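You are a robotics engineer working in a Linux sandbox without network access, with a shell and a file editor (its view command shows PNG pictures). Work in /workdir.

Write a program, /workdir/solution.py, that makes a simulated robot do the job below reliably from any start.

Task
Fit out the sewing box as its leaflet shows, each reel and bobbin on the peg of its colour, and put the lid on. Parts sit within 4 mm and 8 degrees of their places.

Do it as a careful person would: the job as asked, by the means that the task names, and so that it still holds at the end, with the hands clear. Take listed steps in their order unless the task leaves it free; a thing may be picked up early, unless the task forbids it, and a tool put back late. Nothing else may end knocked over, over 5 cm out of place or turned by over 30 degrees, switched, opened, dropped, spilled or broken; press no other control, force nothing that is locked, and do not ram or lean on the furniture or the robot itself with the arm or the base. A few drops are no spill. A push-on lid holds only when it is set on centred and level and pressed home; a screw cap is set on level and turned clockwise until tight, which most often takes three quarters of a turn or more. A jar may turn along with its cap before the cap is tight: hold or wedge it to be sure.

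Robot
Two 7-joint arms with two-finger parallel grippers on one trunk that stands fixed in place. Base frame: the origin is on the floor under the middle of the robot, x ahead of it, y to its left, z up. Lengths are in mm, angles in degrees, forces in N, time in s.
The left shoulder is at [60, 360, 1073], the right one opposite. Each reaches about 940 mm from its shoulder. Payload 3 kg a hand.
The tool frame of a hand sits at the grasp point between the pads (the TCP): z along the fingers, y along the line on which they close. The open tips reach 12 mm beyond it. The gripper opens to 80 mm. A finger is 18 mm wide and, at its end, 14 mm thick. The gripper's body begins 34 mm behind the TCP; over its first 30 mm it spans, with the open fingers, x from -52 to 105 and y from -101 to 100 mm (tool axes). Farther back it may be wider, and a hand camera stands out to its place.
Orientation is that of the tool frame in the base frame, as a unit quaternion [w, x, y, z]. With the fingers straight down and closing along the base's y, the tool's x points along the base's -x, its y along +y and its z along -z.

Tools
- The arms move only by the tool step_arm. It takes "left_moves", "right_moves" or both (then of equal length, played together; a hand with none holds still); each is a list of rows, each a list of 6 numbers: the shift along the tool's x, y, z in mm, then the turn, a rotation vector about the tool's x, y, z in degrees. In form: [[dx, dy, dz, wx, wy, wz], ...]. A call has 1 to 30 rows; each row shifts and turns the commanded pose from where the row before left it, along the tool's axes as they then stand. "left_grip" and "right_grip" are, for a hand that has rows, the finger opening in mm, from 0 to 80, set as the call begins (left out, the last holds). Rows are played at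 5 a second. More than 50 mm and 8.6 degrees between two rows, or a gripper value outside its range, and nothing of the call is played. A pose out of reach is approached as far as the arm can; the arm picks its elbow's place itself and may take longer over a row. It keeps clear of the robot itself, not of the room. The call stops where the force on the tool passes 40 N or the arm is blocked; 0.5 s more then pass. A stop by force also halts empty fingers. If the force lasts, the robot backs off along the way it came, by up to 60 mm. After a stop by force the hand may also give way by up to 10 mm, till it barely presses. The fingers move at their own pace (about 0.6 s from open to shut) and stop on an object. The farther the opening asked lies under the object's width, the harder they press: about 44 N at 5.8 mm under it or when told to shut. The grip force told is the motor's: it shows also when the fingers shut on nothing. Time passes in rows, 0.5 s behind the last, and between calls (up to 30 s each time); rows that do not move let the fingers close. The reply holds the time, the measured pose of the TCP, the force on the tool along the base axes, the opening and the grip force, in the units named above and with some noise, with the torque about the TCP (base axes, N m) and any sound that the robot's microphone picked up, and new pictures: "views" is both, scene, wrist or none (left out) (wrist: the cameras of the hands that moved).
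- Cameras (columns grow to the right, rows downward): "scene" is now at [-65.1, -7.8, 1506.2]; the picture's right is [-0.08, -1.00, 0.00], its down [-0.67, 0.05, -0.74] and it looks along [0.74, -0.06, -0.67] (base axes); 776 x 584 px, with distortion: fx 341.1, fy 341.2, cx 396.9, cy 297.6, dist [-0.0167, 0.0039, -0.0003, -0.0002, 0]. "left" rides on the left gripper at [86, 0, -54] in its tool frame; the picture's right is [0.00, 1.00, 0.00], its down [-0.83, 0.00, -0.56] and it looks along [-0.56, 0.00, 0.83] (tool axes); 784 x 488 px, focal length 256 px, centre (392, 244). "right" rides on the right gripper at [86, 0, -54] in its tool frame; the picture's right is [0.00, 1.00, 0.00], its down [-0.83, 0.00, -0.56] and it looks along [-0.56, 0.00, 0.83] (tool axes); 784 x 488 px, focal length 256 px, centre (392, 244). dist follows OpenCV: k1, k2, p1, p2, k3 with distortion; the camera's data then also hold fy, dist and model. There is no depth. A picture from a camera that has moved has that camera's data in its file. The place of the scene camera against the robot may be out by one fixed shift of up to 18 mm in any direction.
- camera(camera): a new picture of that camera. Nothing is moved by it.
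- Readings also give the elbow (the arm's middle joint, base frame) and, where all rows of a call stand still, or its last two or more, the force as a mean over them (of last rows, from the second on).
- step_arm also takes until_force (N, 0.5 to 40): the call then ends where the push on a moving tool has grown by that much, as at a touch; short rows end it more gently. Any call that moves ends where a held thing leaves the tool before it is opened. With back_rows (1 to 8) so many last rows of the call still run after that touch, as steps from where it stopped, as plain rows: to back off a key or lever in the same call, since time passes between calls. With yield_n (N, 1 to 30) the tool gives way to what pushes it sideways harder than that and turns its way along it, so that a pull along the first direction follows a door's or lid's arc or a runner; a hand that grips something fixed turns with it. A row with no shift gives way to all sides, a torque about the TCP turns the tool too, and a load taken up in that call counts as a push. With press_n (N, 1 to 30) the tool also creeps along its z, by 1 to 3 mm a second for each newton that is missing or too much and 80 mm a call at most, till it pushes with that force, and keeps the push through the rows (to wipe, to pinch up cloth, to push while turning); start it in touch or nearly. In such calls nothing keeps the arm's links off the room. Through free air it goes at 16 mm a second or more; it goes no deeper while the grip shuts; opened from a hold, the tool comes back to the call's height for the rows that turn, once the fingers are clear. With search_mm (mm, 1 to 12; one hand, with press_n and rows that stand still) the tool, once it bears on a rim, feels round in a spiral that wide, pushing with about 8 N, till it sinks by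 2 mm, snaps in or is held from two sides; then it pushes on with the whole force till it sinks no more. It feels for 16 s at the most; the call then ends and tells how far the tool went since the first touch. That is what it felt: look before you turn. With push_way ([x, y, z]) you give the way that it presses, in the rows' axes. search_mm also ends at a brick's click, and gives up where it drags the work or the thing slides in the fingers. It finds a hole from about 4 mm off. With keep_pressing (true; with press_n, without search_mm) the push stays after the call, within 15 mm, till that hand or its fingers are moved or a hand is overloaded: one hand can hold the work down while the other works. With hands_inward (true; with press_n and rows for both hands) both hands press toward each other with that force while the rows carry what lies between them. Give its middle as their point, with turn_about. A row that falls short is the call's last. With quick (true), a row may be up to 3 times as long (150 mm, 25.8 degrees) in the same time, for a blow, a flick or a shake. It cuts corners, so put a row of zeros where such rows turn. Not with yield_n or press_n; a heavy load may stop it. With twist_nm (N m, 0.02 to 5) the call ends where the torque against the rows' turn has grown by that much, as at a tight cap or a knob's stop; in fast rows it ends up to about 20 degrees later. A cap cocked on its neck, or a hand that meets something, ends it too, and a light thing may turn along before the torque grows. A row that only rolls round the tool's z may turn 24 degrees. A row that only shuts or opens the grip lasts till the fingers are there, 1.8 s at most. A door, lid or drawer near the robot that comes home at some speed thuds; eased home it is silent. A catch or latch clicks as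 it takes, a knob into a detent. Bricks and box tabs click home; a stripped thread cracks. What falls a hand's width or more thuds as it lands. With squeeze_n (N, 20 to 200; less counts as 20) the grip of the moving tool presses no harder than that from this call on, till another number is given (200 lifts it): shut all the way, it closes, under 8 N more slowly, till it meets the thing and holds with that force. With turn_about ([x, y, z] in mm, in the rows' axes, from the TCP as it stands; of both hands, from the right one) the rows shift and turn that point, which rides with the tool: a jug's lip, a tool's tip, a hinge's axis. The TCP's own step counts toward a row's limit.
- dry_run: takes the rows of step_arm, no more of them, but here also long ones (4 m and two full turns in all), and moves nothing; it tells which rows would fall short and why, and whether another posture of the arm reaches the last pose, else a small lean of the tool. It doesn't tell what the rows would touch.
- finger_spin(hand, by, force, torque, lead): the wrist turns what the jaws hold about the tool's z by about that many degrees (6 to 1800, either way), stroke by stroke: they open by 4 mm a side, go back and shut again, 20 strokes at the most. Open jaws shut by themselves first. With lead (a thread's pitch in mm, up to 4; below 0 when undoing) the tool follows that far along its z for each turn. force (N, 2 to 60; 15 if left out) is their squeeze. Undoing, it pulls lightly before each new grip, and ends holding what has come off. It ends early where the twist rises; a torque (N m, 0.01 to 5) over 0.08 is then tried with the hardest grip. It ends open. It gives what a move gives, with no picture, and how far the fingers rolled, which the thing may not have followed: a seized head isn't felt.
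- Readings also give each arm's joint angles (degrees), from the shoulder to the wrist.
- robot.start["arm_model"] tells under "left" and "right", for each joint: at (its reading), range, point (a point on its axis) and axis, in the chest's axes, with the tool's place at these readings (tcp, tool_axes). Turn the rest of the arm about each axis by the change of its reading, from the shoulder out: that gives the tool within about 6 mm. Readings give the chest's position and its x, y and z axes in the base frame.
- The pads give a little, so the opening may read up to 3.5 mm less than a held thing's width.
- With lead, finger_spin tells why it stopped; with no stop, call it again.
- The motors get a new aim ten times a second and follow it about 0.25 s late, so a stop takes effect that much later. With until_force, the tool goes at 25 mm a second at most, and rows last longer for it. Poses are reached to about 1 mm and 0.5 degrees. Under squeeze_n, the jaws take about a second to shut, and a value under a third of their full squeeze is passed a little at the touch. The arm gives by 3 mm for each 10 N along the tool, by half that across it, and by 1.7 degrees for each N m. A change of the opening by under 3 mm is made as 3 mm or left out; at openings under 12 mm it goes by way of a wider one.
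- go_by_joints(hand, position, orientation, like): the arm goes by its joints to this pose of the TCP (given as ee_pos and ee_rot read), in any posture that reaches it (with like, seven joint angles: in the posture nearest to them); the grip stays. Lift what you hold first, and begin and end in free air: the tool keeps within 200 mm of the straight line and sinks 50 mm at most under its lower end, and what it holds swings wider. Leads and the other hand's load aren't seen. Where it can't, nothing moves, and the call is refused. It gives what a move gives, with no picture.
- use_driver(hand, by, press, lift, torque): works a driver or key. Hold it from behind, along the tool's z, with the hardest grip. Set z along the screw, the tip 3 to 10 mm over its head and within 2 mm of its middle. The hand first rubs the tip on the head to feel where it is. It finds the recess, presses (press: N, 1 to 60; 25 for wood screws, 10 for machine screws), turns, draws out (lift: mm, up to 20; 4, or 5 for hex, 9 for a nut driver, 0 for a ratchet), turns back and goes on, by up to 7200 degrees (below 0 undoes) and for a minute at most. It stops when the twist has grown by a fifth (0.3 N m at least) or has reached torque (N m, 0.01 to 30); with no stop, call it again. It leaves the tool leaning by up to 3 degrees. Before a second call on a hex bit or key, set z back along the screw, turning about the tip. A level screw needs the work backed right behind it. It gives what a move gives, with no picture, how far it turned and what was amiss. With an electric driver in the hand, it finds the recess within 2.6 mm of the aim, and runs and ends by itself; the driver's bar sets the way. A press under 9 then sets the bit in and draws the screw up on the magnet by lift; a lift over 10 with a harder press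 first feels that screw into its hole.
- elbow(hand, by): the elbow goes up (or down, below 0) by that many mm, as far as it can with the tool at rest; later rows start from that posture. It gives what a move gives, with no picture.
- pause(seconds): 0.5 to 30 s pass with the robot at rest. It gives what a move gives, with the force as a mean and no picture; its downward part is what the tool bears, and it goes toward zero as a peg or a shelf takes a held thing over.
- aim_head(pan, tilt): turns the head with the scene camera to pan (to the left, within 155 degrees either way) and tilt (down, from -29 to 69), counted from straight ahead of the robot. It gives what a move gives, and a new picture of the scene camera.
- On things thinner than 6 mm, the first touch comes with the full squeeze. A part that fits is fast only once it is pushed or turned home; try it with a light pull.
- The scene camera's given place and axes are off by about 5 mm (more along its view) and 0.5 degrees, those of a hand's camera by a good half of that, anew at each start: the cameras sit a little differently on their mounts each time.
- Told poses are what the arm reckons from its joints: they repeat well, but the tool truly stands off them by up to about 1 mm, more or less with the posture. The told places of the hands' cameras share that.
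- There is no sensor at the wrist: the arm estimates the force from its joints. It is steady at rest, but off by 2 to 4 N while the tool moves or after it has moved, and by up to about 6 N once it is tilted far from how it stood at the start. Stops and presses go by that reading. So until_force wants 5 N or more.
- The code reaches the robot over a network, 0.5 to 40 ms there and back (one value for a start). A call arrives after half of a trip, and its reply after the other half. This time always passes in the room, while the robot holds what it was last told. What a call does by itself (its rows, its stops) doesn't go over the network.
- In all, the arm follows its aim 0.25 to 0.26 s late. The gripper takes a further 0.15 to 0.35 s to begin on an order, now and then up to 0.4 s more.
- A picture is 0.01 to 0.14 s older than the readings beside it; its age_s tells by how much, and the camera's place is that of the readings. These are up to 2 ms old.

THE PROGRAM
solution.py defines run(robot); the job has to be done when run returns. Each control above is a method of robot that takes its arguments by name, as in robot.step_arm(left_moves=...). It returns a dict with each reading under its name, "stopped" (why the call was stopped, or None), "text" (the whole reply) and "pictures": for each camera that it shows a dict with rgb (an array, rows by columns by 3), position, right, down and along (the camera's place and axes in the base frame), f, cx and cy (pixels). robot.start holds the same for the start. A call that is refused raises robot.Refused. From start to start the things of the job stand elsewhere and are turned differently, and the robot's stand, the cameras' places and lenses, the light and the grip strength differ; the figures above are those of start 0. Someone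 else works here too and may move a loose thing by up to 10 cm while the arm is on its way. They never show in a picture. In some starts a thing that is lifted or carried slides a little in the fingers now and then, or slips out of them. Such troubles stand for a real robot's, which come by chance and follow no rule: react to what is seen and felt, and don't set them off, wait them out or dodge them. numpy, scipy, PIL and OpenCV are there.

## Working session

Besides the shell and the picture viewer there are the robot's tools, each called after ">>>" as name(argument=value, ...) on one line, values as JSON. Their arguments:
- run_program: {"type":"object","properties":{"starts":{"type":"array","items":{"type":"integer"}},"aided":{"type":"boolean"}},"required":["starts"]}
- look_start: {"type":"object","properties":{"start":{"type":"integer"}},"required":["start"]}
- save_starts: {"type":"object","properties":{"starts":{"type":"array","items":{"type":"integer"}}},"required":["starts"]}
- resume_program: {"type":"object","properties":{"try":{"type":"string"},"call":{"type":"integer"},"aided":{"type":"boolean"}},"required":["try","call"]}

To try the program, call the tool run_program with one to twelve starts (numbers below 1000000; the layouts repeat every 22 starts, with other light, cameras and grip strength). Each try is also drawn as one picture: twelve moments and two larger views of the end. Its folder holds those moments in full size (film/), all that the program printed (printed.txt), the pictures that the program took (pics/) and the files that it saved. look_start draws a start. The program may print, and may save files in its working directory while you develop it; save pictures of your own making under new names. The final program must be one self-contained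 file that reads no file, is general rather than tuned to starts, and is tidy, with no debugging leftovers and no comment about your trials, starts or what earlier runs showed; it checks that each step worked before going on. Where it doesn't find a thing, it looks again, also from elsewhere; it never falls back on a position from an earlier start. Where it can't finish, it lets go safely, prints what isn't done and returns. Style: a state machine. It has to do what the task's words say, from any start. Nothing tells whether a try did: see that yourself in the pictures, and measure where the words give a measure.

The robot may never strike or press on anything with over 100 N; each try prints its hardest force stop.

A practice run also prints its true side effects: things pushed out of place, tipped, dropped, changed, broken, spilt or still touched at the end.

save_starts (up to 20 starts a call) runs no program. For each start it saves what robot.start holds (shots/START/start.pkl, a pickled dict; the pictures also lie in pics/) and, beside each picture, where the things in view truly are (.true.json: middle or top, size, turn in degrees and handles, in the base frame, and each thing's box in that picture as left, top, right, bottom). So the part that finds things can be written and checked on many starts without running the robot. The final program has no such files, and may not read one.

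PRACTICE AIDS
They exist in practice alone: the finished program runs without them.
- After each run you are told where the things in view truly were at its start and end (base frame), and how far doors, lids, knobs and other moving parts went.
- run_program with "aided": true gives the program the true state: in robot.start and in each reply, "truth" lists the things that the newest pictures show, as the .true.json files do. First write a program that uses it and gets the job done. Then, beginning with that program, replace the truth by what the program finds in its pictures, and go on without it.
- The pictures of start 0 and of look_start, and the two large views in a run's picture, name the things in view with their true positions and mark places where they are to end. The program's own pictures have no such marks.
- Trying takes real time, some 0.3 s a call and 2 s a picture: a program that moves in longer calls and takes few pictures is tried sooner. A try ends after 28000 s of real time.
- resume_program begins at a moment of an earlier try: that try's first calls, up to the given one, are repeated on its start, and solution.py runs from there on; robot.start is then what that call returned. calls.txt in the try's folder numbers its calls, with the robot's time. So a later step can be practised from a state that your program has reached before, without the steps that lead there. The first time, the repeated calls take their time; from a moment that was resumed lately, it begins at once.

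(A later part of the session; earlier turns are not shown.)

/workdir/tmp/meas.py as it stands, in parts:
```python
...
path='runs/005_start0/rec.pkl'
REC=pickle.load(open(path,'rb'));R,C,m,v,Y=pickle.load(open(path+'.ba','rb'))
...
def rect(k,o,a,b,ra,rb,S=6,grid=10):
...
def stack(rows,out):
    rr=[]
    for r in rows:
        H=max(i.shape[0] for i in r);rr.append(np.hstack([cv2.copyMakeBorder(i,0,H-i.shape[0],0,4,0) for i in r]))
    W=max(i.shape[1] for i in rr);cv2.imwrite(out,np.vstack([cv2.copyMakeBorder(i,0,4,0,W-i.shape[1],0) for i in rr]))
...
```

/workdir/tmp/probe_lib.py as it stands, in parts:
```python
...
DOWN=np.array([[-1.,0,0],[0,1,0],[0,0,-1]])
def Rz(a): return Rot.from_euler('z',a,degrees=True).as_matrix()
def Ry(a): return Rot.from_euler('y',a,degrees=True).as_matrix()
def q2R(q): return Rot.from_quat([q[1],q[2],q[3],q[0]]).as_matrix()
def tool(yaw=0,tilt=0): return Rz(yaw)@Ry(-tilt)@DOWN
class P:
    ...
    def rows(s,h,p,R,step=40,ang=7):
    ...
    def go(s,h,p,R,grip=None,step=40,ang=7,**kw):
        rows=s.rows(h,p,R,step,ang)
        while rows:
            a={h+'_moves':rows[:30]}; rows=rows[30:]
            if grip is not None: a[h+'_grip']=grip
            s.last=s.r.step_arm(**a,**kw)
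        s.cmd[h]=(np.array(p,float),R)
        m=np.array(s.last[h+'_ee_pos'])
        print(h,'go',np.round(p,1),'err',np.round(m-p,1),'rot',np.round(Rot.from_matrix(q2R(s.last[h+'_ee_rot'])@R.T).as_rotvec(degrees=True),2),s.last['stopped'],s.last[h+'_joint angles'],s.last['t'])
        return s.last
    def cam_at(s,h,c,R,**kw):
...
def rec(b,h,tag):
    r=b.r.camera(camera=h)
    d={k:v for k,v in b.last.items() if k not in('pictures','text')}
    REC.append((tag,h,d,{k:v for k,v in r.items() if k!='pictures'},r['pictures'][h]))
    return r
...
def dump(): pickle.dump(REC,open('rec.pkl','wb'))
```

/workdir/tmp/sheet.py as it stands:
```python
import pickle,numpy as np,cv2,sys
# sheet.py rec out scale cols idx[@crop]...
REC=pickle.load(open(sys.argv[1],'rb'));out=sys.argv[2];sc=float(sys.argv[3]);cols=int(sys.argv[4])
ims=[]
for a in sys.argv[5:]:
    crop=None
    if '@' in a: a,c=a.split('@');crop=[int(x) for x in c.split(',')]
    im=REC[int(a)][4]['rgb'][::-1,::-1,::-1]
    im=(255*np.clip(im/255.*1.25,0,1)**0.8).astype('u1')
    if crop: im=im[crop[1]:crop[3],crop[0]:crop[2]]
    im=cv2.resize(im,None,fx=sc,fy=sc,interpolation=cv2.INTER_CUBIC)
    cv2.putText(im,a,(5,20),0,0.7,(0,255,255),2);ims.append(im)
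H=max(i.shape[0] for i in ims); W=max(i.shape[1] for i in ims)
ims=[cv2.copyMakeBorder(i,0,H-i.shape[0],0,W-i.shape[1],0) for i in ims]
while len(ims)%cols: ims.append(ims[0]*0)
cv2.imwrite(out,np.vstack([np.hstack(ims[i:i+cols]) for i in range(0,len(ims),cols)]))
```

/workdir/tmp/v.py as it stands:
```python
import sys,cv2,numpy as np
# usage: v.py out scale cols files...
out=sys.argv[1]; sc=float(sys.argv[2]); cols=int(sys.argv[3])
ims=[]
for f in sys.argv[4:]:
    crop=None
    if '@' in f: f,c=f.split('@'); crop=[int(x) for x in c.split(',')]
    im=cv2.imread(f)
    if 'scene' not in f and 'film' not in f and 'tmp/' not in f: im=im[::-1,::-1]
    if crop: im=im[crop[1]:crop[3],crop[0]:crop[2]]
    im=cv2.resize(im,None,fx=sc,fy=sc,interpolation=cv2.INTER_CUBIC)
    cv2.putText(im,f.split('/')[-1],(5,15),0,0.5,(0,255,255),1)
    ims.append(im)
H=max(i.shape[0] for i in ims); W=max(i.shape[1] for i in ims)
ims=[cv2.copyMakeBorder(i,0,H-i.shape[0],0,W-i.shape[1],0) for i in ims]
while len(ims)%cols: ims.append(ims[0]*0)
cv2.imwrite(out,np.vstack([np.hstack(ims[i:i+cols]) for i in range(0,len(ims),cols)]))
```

View /workdir/tmp/a.png

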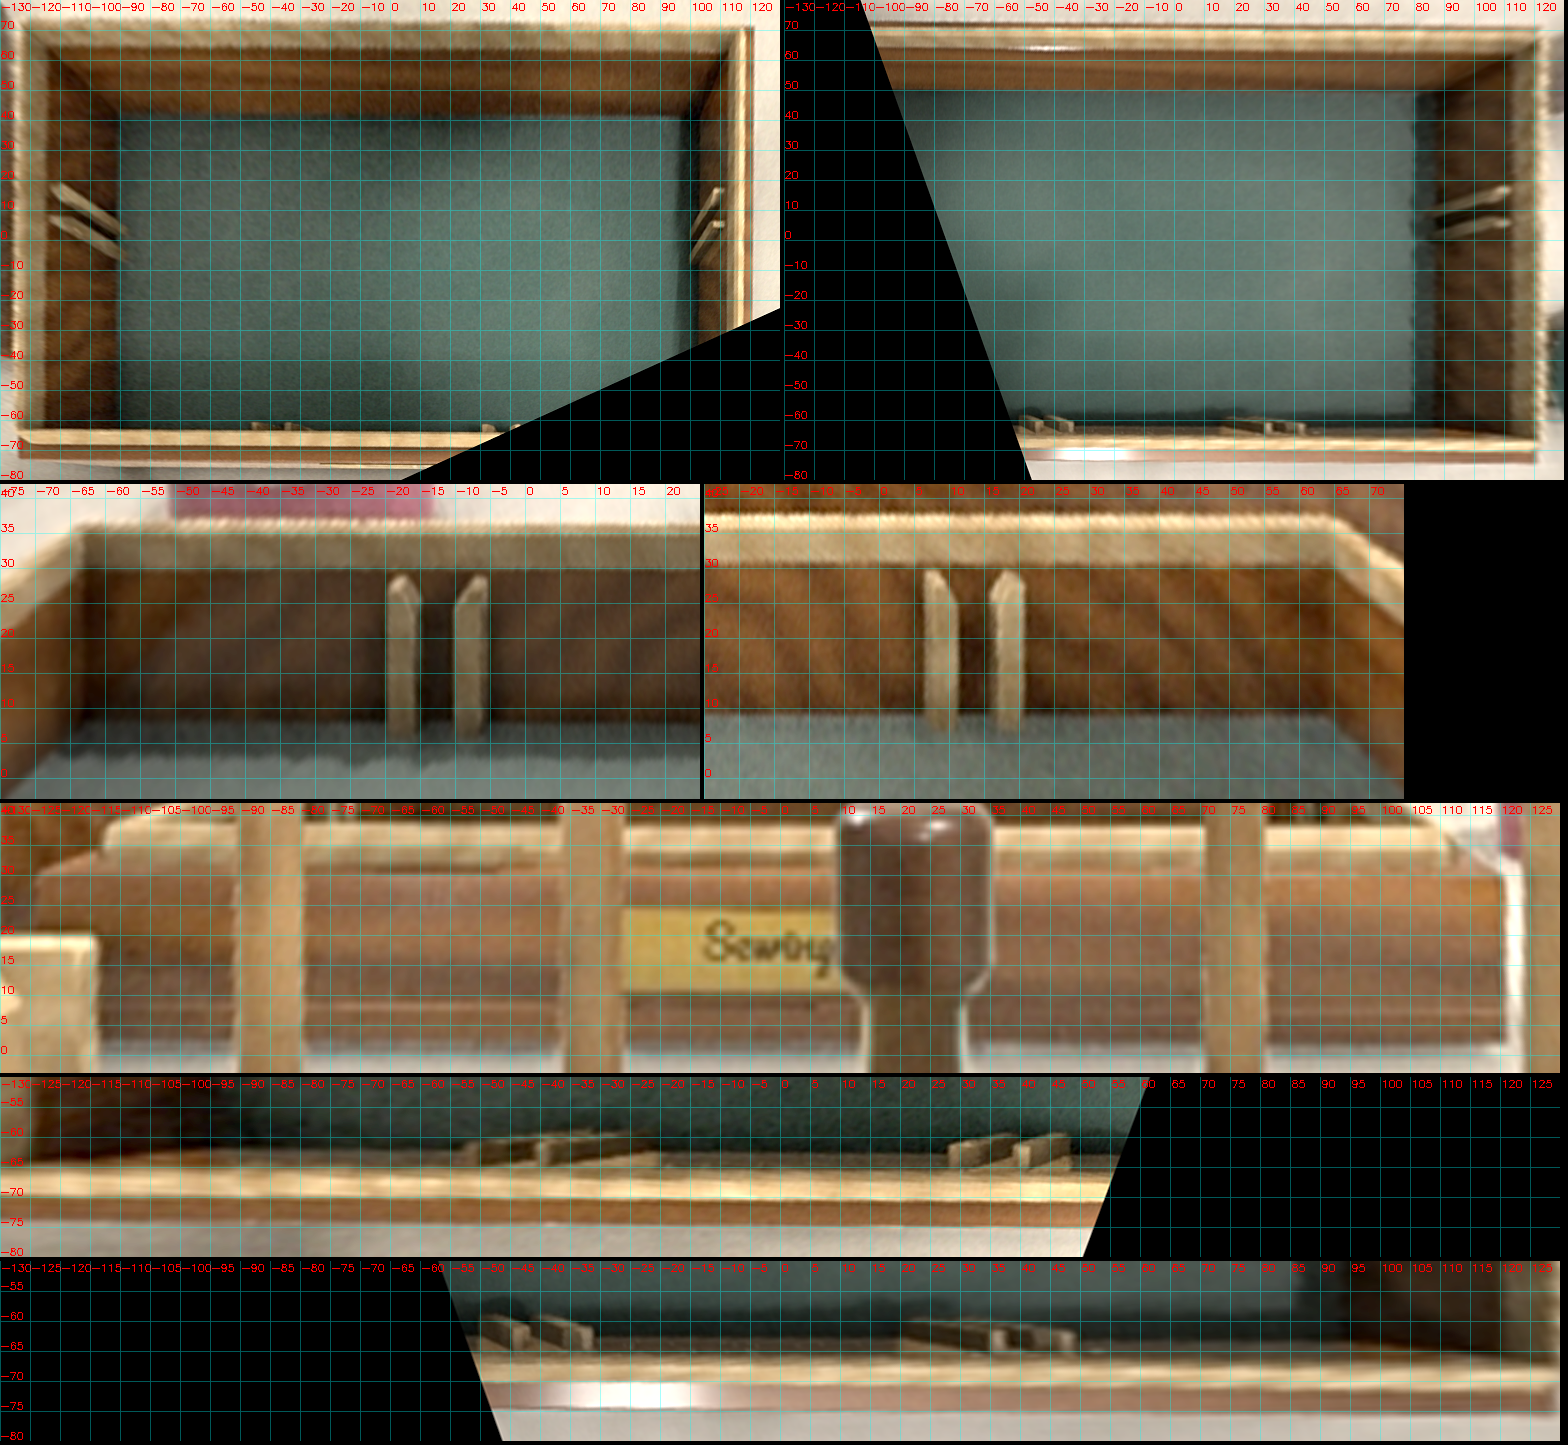

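```bash
cd /workdir; P=runs/006_start0/pics; L=($(ls $P/*left.png)); echo ${L[@]} | tr ' ' '\n' | xargs -n1 basename | tr '\n' ' '; python3 tmp/v.py tmp/a.png 1.3 3 ${L[1]}@190,0,590,330 ${L[2]}@190,0,590,330 ${L[3]}@190,0,590,330 ${L[4]}@190,0,590,330 ${L[6]}@190,0,590,330 ${L[7]}@190,0,590,330
```

```text
000_left.png 006_left.png 011_left.png 014_left.png 018_left.png 021_left.png 025_left.png 029_left.png 033_left.png 036_left.png 040_left.png 
```

View /workdir/tmp/a.png

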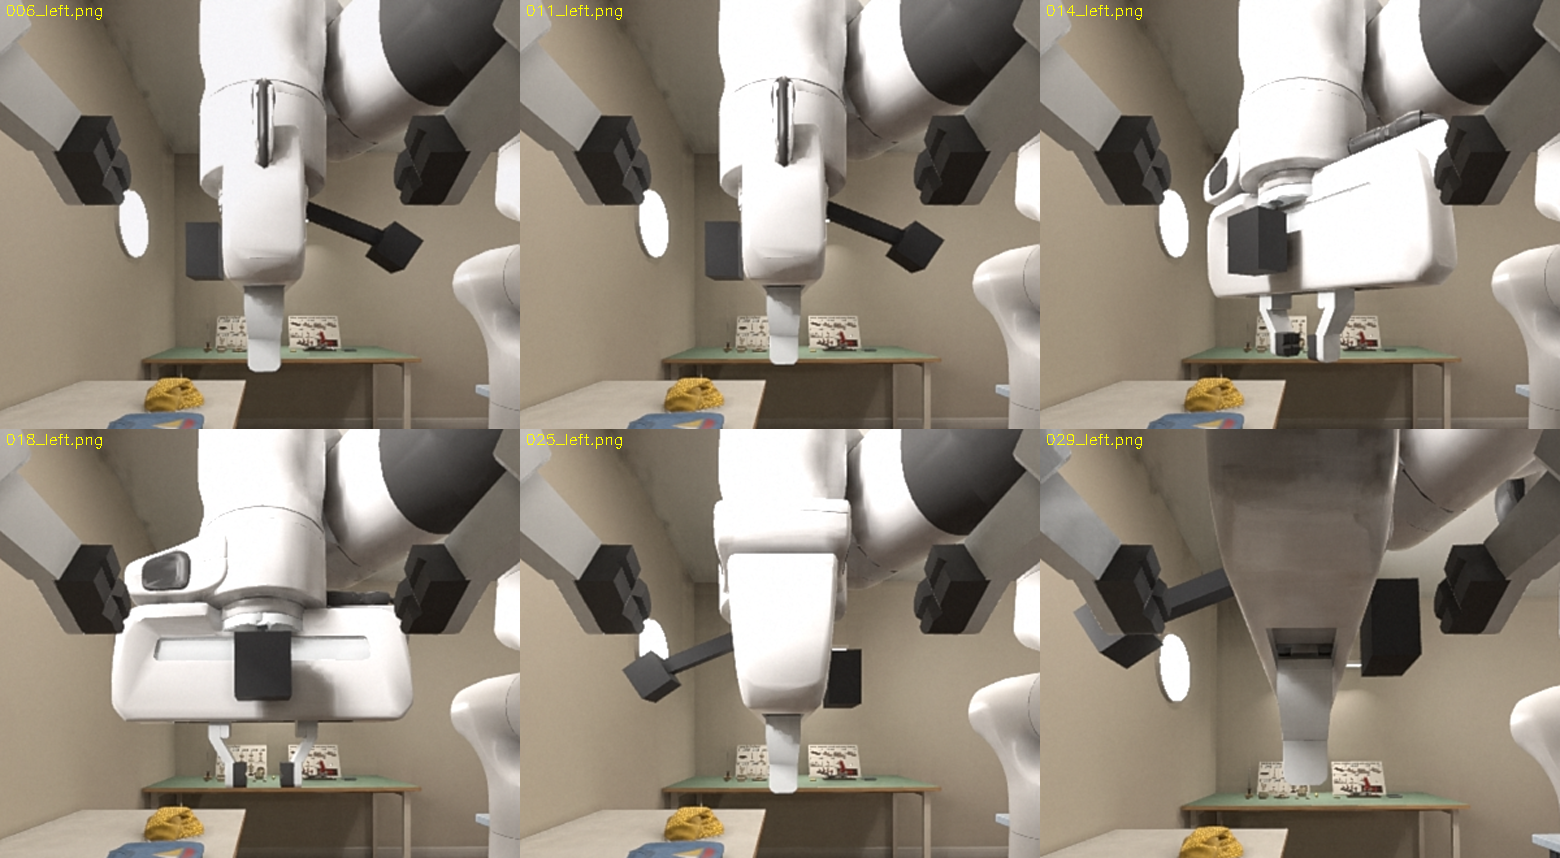

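```bash
cd /workdir; cat > tmp/t.py <<'E'
import sys;sys.path.insert(0,'tmp')
import meas,json
from meas import *
from probe_lib import tool
from scipy.spatial.transform import Rotation as Rot
def load(k,f):
    j=json.load(open(f'runs/006_start0/pics/{f}_left.json'));M=np.array([j['right'],j['down'],j['along']]).T
    R[k]=M@Rot.from_rotvec(m[0,3:6],degrees=True).as_matrix();C[k]=np.array(j['position'])+M@m[0,:3]
    REC[k][4]['rgb']=cv2.imread(f'runs/006_start0/pics/{f}_left.png')[...,::-1].copy()
load(0,'011');load(1,'018');load(2,'006');load(3,'029')
o=np.array([470.4,-89.9,1000.4]);T=tool(0);U=tool(90)
stack([[rect(0,o,T[:,0],-T[:,2],(-65,115),(-20,150),4),rect(1,o,U[:,1],-U[:,2],(-115,115),(-20,150),4)],
[rect(1,o-9*U[:,0],U[:,1],-U[:,2],(-50,50),(-15,45),9,5),rect(2,o+50*T[:,1],T[:,0],-T[:,2],(-35,35),(-15,45),9,5)]],'tmp/a.png')
E
python3 tmp/t.py
```

```text
(no output)
```

View /workdir/tmp/a.png

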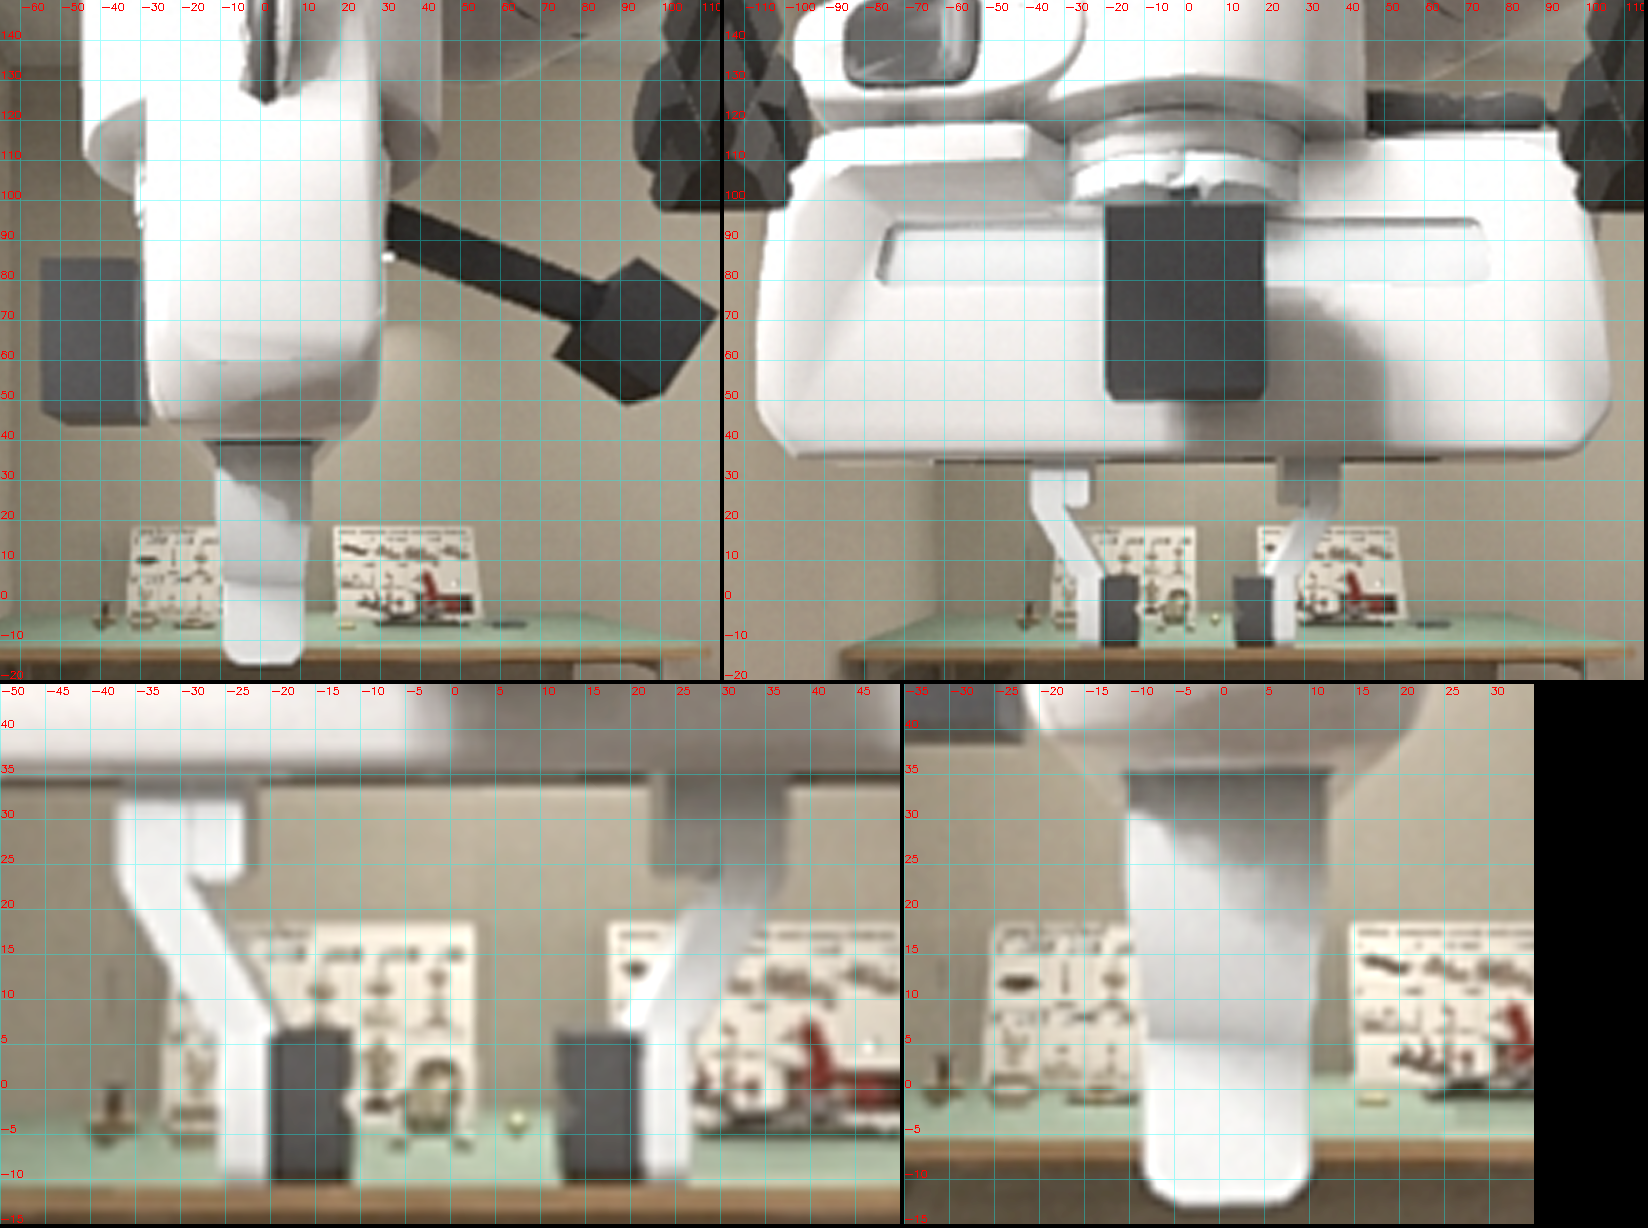

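```bash
cd /workdir
python3 - <<'E'
s=open('/workdir/tmp/probe_lib.py').read()
s=s.replace("        m=np.array(s.last[h+'_ee_pos'])\n","        m=np.array(s.last[h+'_ee_pos'])\n        if s.last['stopped'] or 'out of reach' in s.last['text']: s.cmd[h]=(m,q2R(s.last[h+'_ee_rot']));print('RESYNC')\n")
open('/workdir/tmp/probe_lib.py','w').write(s)
E
cat tmp/probe_lib.py > solution.py; cat >> solution.py <<'E'
def run(robot):
    b=P(robot)
    b.go('left',[450,450,1060],tool(0,0))
    h='right'
    R=Rz(20)@Ry(-30)@Rz(180)@DOWN
    b.go(h,[550,-250,950],tool(100,0))
    b.go(h,[600,-150,950],tool(190,0))
    for tgt in ([850,-60,850],[850,-60,800],[820,-30,800]):
        tgt=np.array(tgt,float);aim=tgt.copy()
        for i in range(3):
            r=b.go(h,aim,R,views='none')
            for j in range(2):
                r=robot.pause(seconds=0.5); print('   ',np.round(np.array(r[h+'_ee_pos'])-tgt,2),r[h+'_contact_force'],r[h+'_ee_rot'])
            aim=aim-np.clip(np.array(r[h+'_ee_pos'])-tgt,-2,2)
        r=b.go(h,aim,R,views='wrist');p=r['pictures'][h];Rm=q2R(r[h+'_ee_rot'])
        print('cam',Rm.T@(p['position']-r[h+'_ee_pos']),Rm.T@p['along'],Rm.T@p['right'])
        b.last=r;rec(b,h,'far')
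    print(robot.dry_run(right_moves=b.rows(h,[900,60,820],R,step=1000,ang=100)))
    b.go(h,[770,-60,830],R,grip=0)
    b.go(h,[770,-60,775],R,step=15)
    r=b.go(h,[725,-60,775],R,step=4,until_force=10);print(r['text'])
    b.go(h,[770,-60,775],R,step=15)
    b.go(h,[820,-30,800],R,grip=80);rec(b,h,'far')
    dump()
E
```

```text
(no output)
```

>>> run_program(starts=[0], aided=true)

```text
start 0: the program ran to its end; ended at 46 s after 43 calls; force stops 0; side effects: none; picture: runs/007_start0/film.png
truly, at the start (base frame, mm): long divider middle [701.0, 200.0, 755.0], turned -87.0 degrees; short divider middle [633.0, 196.0, 755.0], turned -87.0 degrees; short divider middle [667.0, 198.0, 755.0], turned -87.0 degrees; peg rack middle [640.0, -37.0, 773.0], turned -89.0 degrees; cotton reel middle [835.0, -348.0, 758.0], turned 84.0 degrees; plastic bobbin middle [597.0, -234.0, 746.0], turned 128.0 degrees; cotton reel middle [698.0, -186.0, 758.0], turned 100.0 degrees; plastic bobbin middle [638.0, -382.0, 746.0], turned 62.0 degrees; cotton reel middle [717.0, -343.0, 758.0], turned 64.0 degrees; plastic bobbin middle [621.0, -188.0, 746.0], turned 79.0 degrees; cotton reel middle [688.0, -283.0, 758.0], turned 83.0 degrees; plastic bobbin middle [632.0, -330.0, 746.0], turned 64.0 degrees; brass thimble middle [811.0, -287.0, 751.0], turned 53.0 degrees; needle case middle [776.0, -358.0, 768.0], turned 65.0 degrees; felt pincushion middle [899.0, -289.0, 758.0], turned -93.0 degrees; round tape measure middle [762.0, -202.0, 750.0], turned -78.0 degrees
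truly, at the end (base frame, mm): long divider middle [701.0, 200.0, 755.0], turned -87.0 degrees; short divider middle [633.0, 196.0, 755.0], turned -87.0 degrees; short divider middle [667.0, 198.0, 755.0], turned -87.0 degrees; peg rack middle [640.0, -37.0, 773.0], turned -89.0 degrees; cotton reel middle [835.0, -348.0, 758.0], turned 84.0 degrees; plastic bobbin middle [597.0, -234.0, 746.0], turned 128.0 degrees; cotton reel middle [698.0, -186.0, 758.0], turned 100.0 degrees; plastic bobbin middle [638.0, -382.0, 746.0], turned 62.0 degrees; cotton reel middle [717.0, -343.0, 758.0], turned 64.0 degrees; plastic bobbin middle [621.0, -188.0, 746.0], turned 79.0 degrees; cotton reel middle [688.0, -283.0, 758.0], turned 83.0 degrees; plastic bobbin middle [632.0, -330.0, 746.0], turned 64.0 degrees; brass thimble middle [811.0, -287.0, 751.0], turned 53.0 degrees; needle case middle [776.0, -358.0, 768.0], turned 65.0 degrees; felt pincushion middle [899.0, -289.0, 758.0], turned -93.0 degrees; round tape measure middle [762.0, -202.0, 750.0], turned -78.0 degrees
24.0, 36.0], 'yaw': 64.0, 'tilt': 0, 'foot_top_z': [740.0, 776.0]}, {'name': 'plastic bobbin', 'centre': [621.0, -188.0, 746.0], 'size': [20.0, 19.0, 12.0], 'yaw': 79.0, 'tilt': 0, 'foot_top_z': [740.0, 752.0]}, {'name': 'cotton reel', 'centre': [688.0, -283.0, 758.0], 'size': [25.0, 24.0, 36.0], 'yaw': 83.0, 'tilt': 0, 'foot_top_z': [740.0, 776.0]}, {'name': 'plastic bobbin', 'centre': [632.0, -330.0, 746.0], 'size': [20.0, 19.0, 12.0], 'yaw': 64.0, 'tilt': 0, 'foot_top_z': [740.0, 752.0]}, {'name': 'brass thimble', 'centre': [811.0, -287.0, 751.0], 'size': [19.0, 18.0, 22.0], 'yaw': 53.0, 'tilt': 0, 'foot_top_z': [740.0, 762.0]}, {'name': 'needle case', 'centre': [776.0, -358.0, 768.0], 'size': [16.0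, 16.0, 56.0], 'yaw': 65.0, 'tilt': 0, 'foot_top_z': [740.0, 796.0]}, {'name': 'felt pincushion', 'centre': [899.0, -289.0, 758.0], 'size': [54.0, 54.0, 36.0], 'yaw': -93.0, 'tilt': 0, 'foot_top_z': [740.0, 776.0]}, {'name': 'round tape measure', 'centre': [762.0, -202.0, 750.0], 'size': [52.0, 52.0, 20.0], 'yaw': -78.0, 'tilt': 0, 'foot_top_z': [740.0, 760.0]}], 'pictures': {}}
right go [770 -60 830] err [-0.1 -0.2  0.3] rot [-0.15  0.21 -0.  ] None [19.4, 48.7, 2.6, 93.3, -15.4, 8.6, -164.8] 38.9
right go [770 -60 775] err [-0.4 -0.6  0.3] rot [-0.09  0.33  0.14] None [20.1, 55.8, 1.4, 89.6, -16.7, 5.1, -163.3] 40.2
right go [725 -60 775] err [-0.1  0.1  3.3] rot [ 0.13 -0.11  0.06] None [24.6, 50.1, -2.6, 101.0, -17.9, -1.3, -158.6] 43.1
t: 43.1
left_ee_pos: [450.0, 449.6, 1060.0]
left_ee_rot: [0.0, 0.0, 1.0, -0.001]
left_contact_force: [0.2, -0.3, -1.5]
left_torque: [-0.13, -0.11, -0.01]
left_opening: 80.0
left_gripper_force: 0.0
left_joint angles: [3.0, -26.0, -15.1, 146.0, -7.6, 59.5, -6.8]
left_elbow: [-5.1, 385.0, 1392.1]
right_ee_pos: [724.9, -59.9, 778.3]
right_ee_rot: [-0.046, 0.951, 0.168, 0.256]
right_contact_force: [3.3, -1.2, 4.0]
right_torque: [0.44, -0.13, 0.17]
right_opening: 0.0
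right_gripper_force: 33.9
right_joint angles: [24.6, 50.1, -2.6, 101.0, -17.9, -1.3, -158.6]
right_elbow: [330.0, -240.9, 1212.1]
right joints allow a turn about the tool's z of: [340.0, -90.0]
chest position: [-0.2, 0.0, 1072.9]
chest axes: [[1.0, 0.0, 0.0001], [0.0, 1.0, 0.0], [-0.0001, 0.0, 1.0]]
head pan, tilt: [-4.5, 42.4]
right go [770 -60 775] err [-1.4  0.   0.1] rot [-0.07  0.22  0.14] None [20.6, 55.7, 1.1, 89.9, -15.6, 4.8, -164.0] 44.2
right go [820 -30 800] err [-1.8 -0.8  0.1] rot [0.22 0.02 0.09] None [19.5, 62.1, 4.5, 72.8, -15.1, 15.7, -166.0] 45.6
```

```bash
cd /workdir; cut -c1-300 runs/007_start0/printed.txt | head -42; python3 tmp/sheet.py runs/007_start0/rec.pkl tmp/a.png 1 2 2 3
```

```text
left go [ 450  450 1060] err [0.1 0.  0.2] rot [-0.34  0.   -0.11] None [3.1, -26.0, -15.3, 146.0, -7.4, 59.4, -7.0] 2.2
right go [ 550 -250  950] err [ 0.3 -0.3  0.9] rot [-0.09  0.07  0.3 ] None [11.6, 2.2, 1.0, 135.3, -0.2, 42.6, -87.5] 5.7
right go [ 600 -150  950] err [-0.5 -0.2  0.4] rot [-0.13  0.22 -0.02] None [10.5, 14.0, 11.1, 119.4, -3.8, 47.1, -166.1] 8.8
right go [850. -60. 850.] err [-0.8 -0.7 -0.1] rot [0.01 0.57 0.07] None [15.0, 59.9, 7.8, 68.9, -13.6, 22.4, -171.6] 11.0
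    [-0.7 -0.7  0.4] [1.0, -3.0, 2.7] [-0.046, 0.952, 0.168, 0.252]
    [-0.7 -0.7  0.4] [1.0, -3.0, 2.9] [-0.046, 0.952, 0.168, 0.252]
right go [850.7 -59.3 849.6] err [-0.3 -0.3 -0.2] rot [0.05 0.36 0.06] None [15.1, 60.3, 7.8, 68.3, -13.7, 22.4, -171.6] 13.7
    [ 0.5  0.3 -0.6] [3.2, -2.1, 1.1] [-0.046, 0.952, 0.168, 0.252]
    [ 0.5  0.3 -0.6] [3.2, -2.1, 1.1] [-0.046, 0.952, 0.168, 0.252]
right go [850.2 -59.6 850.2] err [ 0.2 -0.3  0.2] rot [0.05 0.36 0.06] None [15.1, 60.1, 7.8, 68.4, -13.7, 22.4, -171.6] 16.4
    [0.4 0.1 0.2] [3.0, -2.2, 1.6] [-0.046, 0.952, 0.168, 0.252]
    [0.4 0.1 0.3] [3.0, -2.1, 1.7] [-0.046, 0.952, 0.168, 0.252]
right go [849.8 -59.7 849.9] err [-0.2 -0.5  0.4] rot [0.05 0.36 0.06] None [15.0, 60.0, 7.8, 68.8, -13.7, 22.2, -171.5] 19.1
cam [ 85.61836208  -0.29807269 -53.87065274] [-0.56255251 -0.00092909  0.82682889] [-5.46942652e-04  1.00003320e+00  7.10759608e-04]
right go [850. -60. 800.] err [-0.5 -0.1  0.8] rot [0.05 0.36 0.06] None [15.3, 66.3, 7.5, 64.9, -14.6, 19.8, -171.0] 20.1
    [-0.7 -0.2  0.3] [1.8, -2.0, 1.3] [-0.046, 0.952, 0.168, 0.252]
    [-0.6 -0.2  0.3] [1.8, -2.0, 1.3] [-0.046, 0.952, 0.168, 0.252]
right go [850.6 -59.8 799.7] err [-0.5 -0.7  0.1] rot [0.03 0.46 0.07] None [15.3, 66.5, 7.5, 64.5, -14.6, 20.0, -171.1] 22.8
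    [ 0.1 -0.4 -0.3] [2.5, -1.6, 1.1] [-0.046, 0.952, 0.168, 0.252]
    [ 0.1 -0.4 -0.3] [2.4, -1.6, 1.2] [-0.046, 0.952, 0.168, 0.252]
right go [850.5 -59.4 800. ] err [-0.4 -1.  -0.3] rot [0.05 0.36 0.06] None [15.3, 66.5, 7.5, 64.6, -14.6, 20.0, -171.1] 25.5
    [ 0.1 -0.4 -0.3] [2.5, -1.6, 1.0] [-0.046, 0.952, 0.168, 0.252]
    [ 0.1 -0.4 -0.3] [2.5, -1.6, 1.0] [-0.046, 0.952, 0.168, 0.252]
right go [850.4 -59.  800.3] err [ 0.  -0.3  0.6] rot [0.05 0.36 0.06] None [15.4, 66.4, 7.5, 64.5, -14.6, 20.1, -171.0] 28.3
cam [ 85.6060787   -0.23902262 -54.10806001] [-5.62010579e-01 -5.95053132e-04  8.27136667e-01] [-2.87063915e-04  9.99972696e-01  5.13777161e-04]
right go [820. -30. 800.] err [-0.5 -1.2  0.2] rot [ 0.12  0.14 -0.06] None [19.1, 62.3, 4.9, 72.3, -16.1, 16.1, -165.4] 29.3
    [-0.4 -1.1  0.4] [2.8, -3.0, 1.6] [-0.047, 0.951, 0.168, 0.254]
    [-0.4 -1.2  0.4] [2.9, -2.9, 1.5] [-0.047, 0.951, 0.168, 0.254]
right go [820.4 -28.8 799.6] err [-0.6 -0.9 -0.5] rot [0.07 0.25 0.06] None [19.2, 62.6, 5.0, 71.9, -16.0, 16.3, -165.4] 32.0
    [ 0.   0.3 -0.4] [2.7, -1.8, 2.2] [-0.047, 0.951, 0.168, 0.254]
    [ 0.   0.3 -0.4] [2.8, -1.7, 2.2] [-0.047, 0.951, 0.168, 0.254]
right go [820.4 -29.1 800. ] err [-0.5 -0.6  1. ] rot [0.2  0.13 0.1 ] None [19.2, 62.4, 5.0, 72.0, -16.1, 16.3, -165.4] 34.7
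    [-0.3  0.3  0.7] [3.6, -2.0, 1.9] [-0.047, 0.951, 0.168, 0.254]
    [-0.2  0.3  0.8] [3.6, -2.0, 1.8] [-0.047, 0.951, 0.168, 0.254]
right go [820.6 -29.4 799.2] err [-0.1 -0.5  0.5] rot [ 0.12  0.14 -0.06] None [19.2, 62.7, 5.0, 71.7, -16.0, 16.4, -165.5] 37.4
cam [ 85.87697749  -0.38259396 -53.62358025] [-5.63109563e-01 -6.23999600e-04  8.26390205e-01] [5.44528764e-04 1.00000511e+00 1.06793635e-03]
{'stopped': None, 'text': 'right hand would fall short: row 1 (row 1: the arm is stretched; short by 56.0 mm and 0.0 degrees; no clear posture reaches the last pose from here)', 'right hand would fall short': 'row 1 (row 1: the arm is stretched; short by 56.0 mm and 0.0 degrees; no clear posture rea
right go [770 -60 830] err [-0.1 -0.2  0.3] rot [-0.15  0.21 -0.  ] None [19.4, 48.7, 2.6, 93.3, -15.4, 8.6, -164.8] 38.9
right go [770 -60 775] err [-0.4 -0.6  0.3] rot [-0.09  0.33  0.14] None [20.1, 55.8, 1.4, 89.6, -16.7, 5.1, -163.3] 40.2
right go [725 -60 775] err [-0.1  0.1  3.3] rot [ 0.13 -0.11  0.06] None [24.6, 50.1, -2.6, 101.0, -17.9, -1.3, -158.6] 43.1
t: 43.1
left_ee_pos: [450.0, 449.6, 1060.0]
```

View /workdir/tmp/a.png

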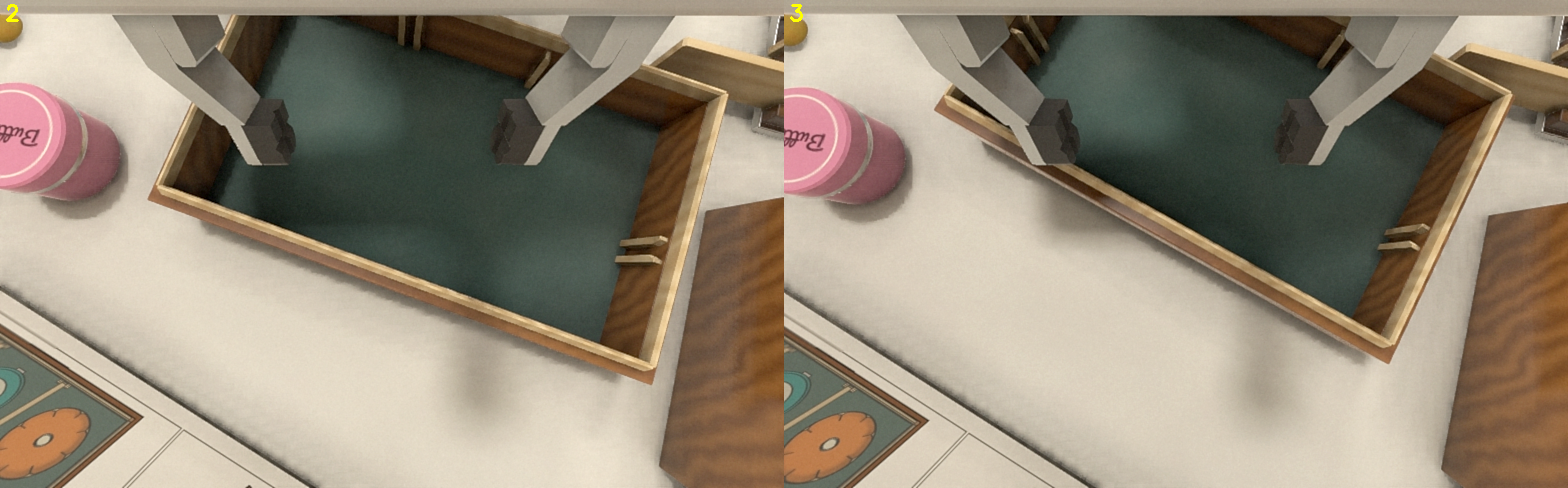

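```bash
cd /workdir
cat tmp/probe_lib.py > solution.py; cat >> solution.py <<'E'
def both(b,c,yaw,tilt,tag,grip=80):
    rows={}
    for h,s in(('left',1),('right',-1)):
        R=tool(yaw*s,tilt);p=np.array([c[0],c[1]*s,c[2]],float)-R@np.array([86,0,-54.])
        rows[h]=(p,R)
    n=max(len(b.rows(h,*rows[h])) for h in rows)
    a={}
    for h,(p,R) in rows.items():
        p0,R0=b.cmd[h];rv=Rot.from_matrix(R0.T@R).as_rotvec(degrees=True);out=[];Rc=R0
        for i in range(n):
            out.append([*map(float,Rc.T@(p-p0)/n),*map(float,rv/n)]);Rc=Rc@Rot.from_rotvec(rv/n,degrees=True).as_matrix()
        a[h+'_moves']=out+[[0]*6]*3;a[h+'_grip']=grip;b.cmd[h]=(p,R)
    r=b.r.step_arm(**a,views='wrist')
    if r['stopped'] or 'out of reach' in r['text']: print(r['text'])
    for h in rows: REC.append((tag,h,{k:v for k,v in r.items() if k not in('pictures','text')},None,r['pictures'][h]))
def one(b,h,c,yaw,tilt,tag):
    R=tool(yaw,tilt); p=np.array(c,float)-R@np.array([86,0,-54.])
    b.go(h,p,R);r=b.r.step_arm(**{h+'_moves':[[0]*6]*2},views='wrist')
    REC.append((tag,h,{k:v for k,v in r.items() if k not in('pictures','text')},None,r['pictures'][h]))
def run(robot):
    b=P(robot)
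    both(b,(560,280,1020),0,0,'s0')
    both(b,(680,330,980),0,0,'s1')
    both(b,(640,400,980),-45,0,'s2')
    both(b,(720,260,960),0,25,'s3')
    both(b,(450,420,1060),0,0,'fing40',40)
    for h,s in(('left',1),('right',-1)):
        b.go(h,*b.cmd[h],grip=80)
        one(b,h,(620,90*s,980),-15*s,0,'s4')
        one(b,h,(720,60*s,940),-15*s,20,'s5')
        one(b,h,(740,140*s,930),-70*s,15,'s6')
        one(b,h,(680,0*s,950),20*s,20,'s7')
        b.go(h,[500,420*s,1020],tool())
    dump()
E
```

```text
(no output)
```

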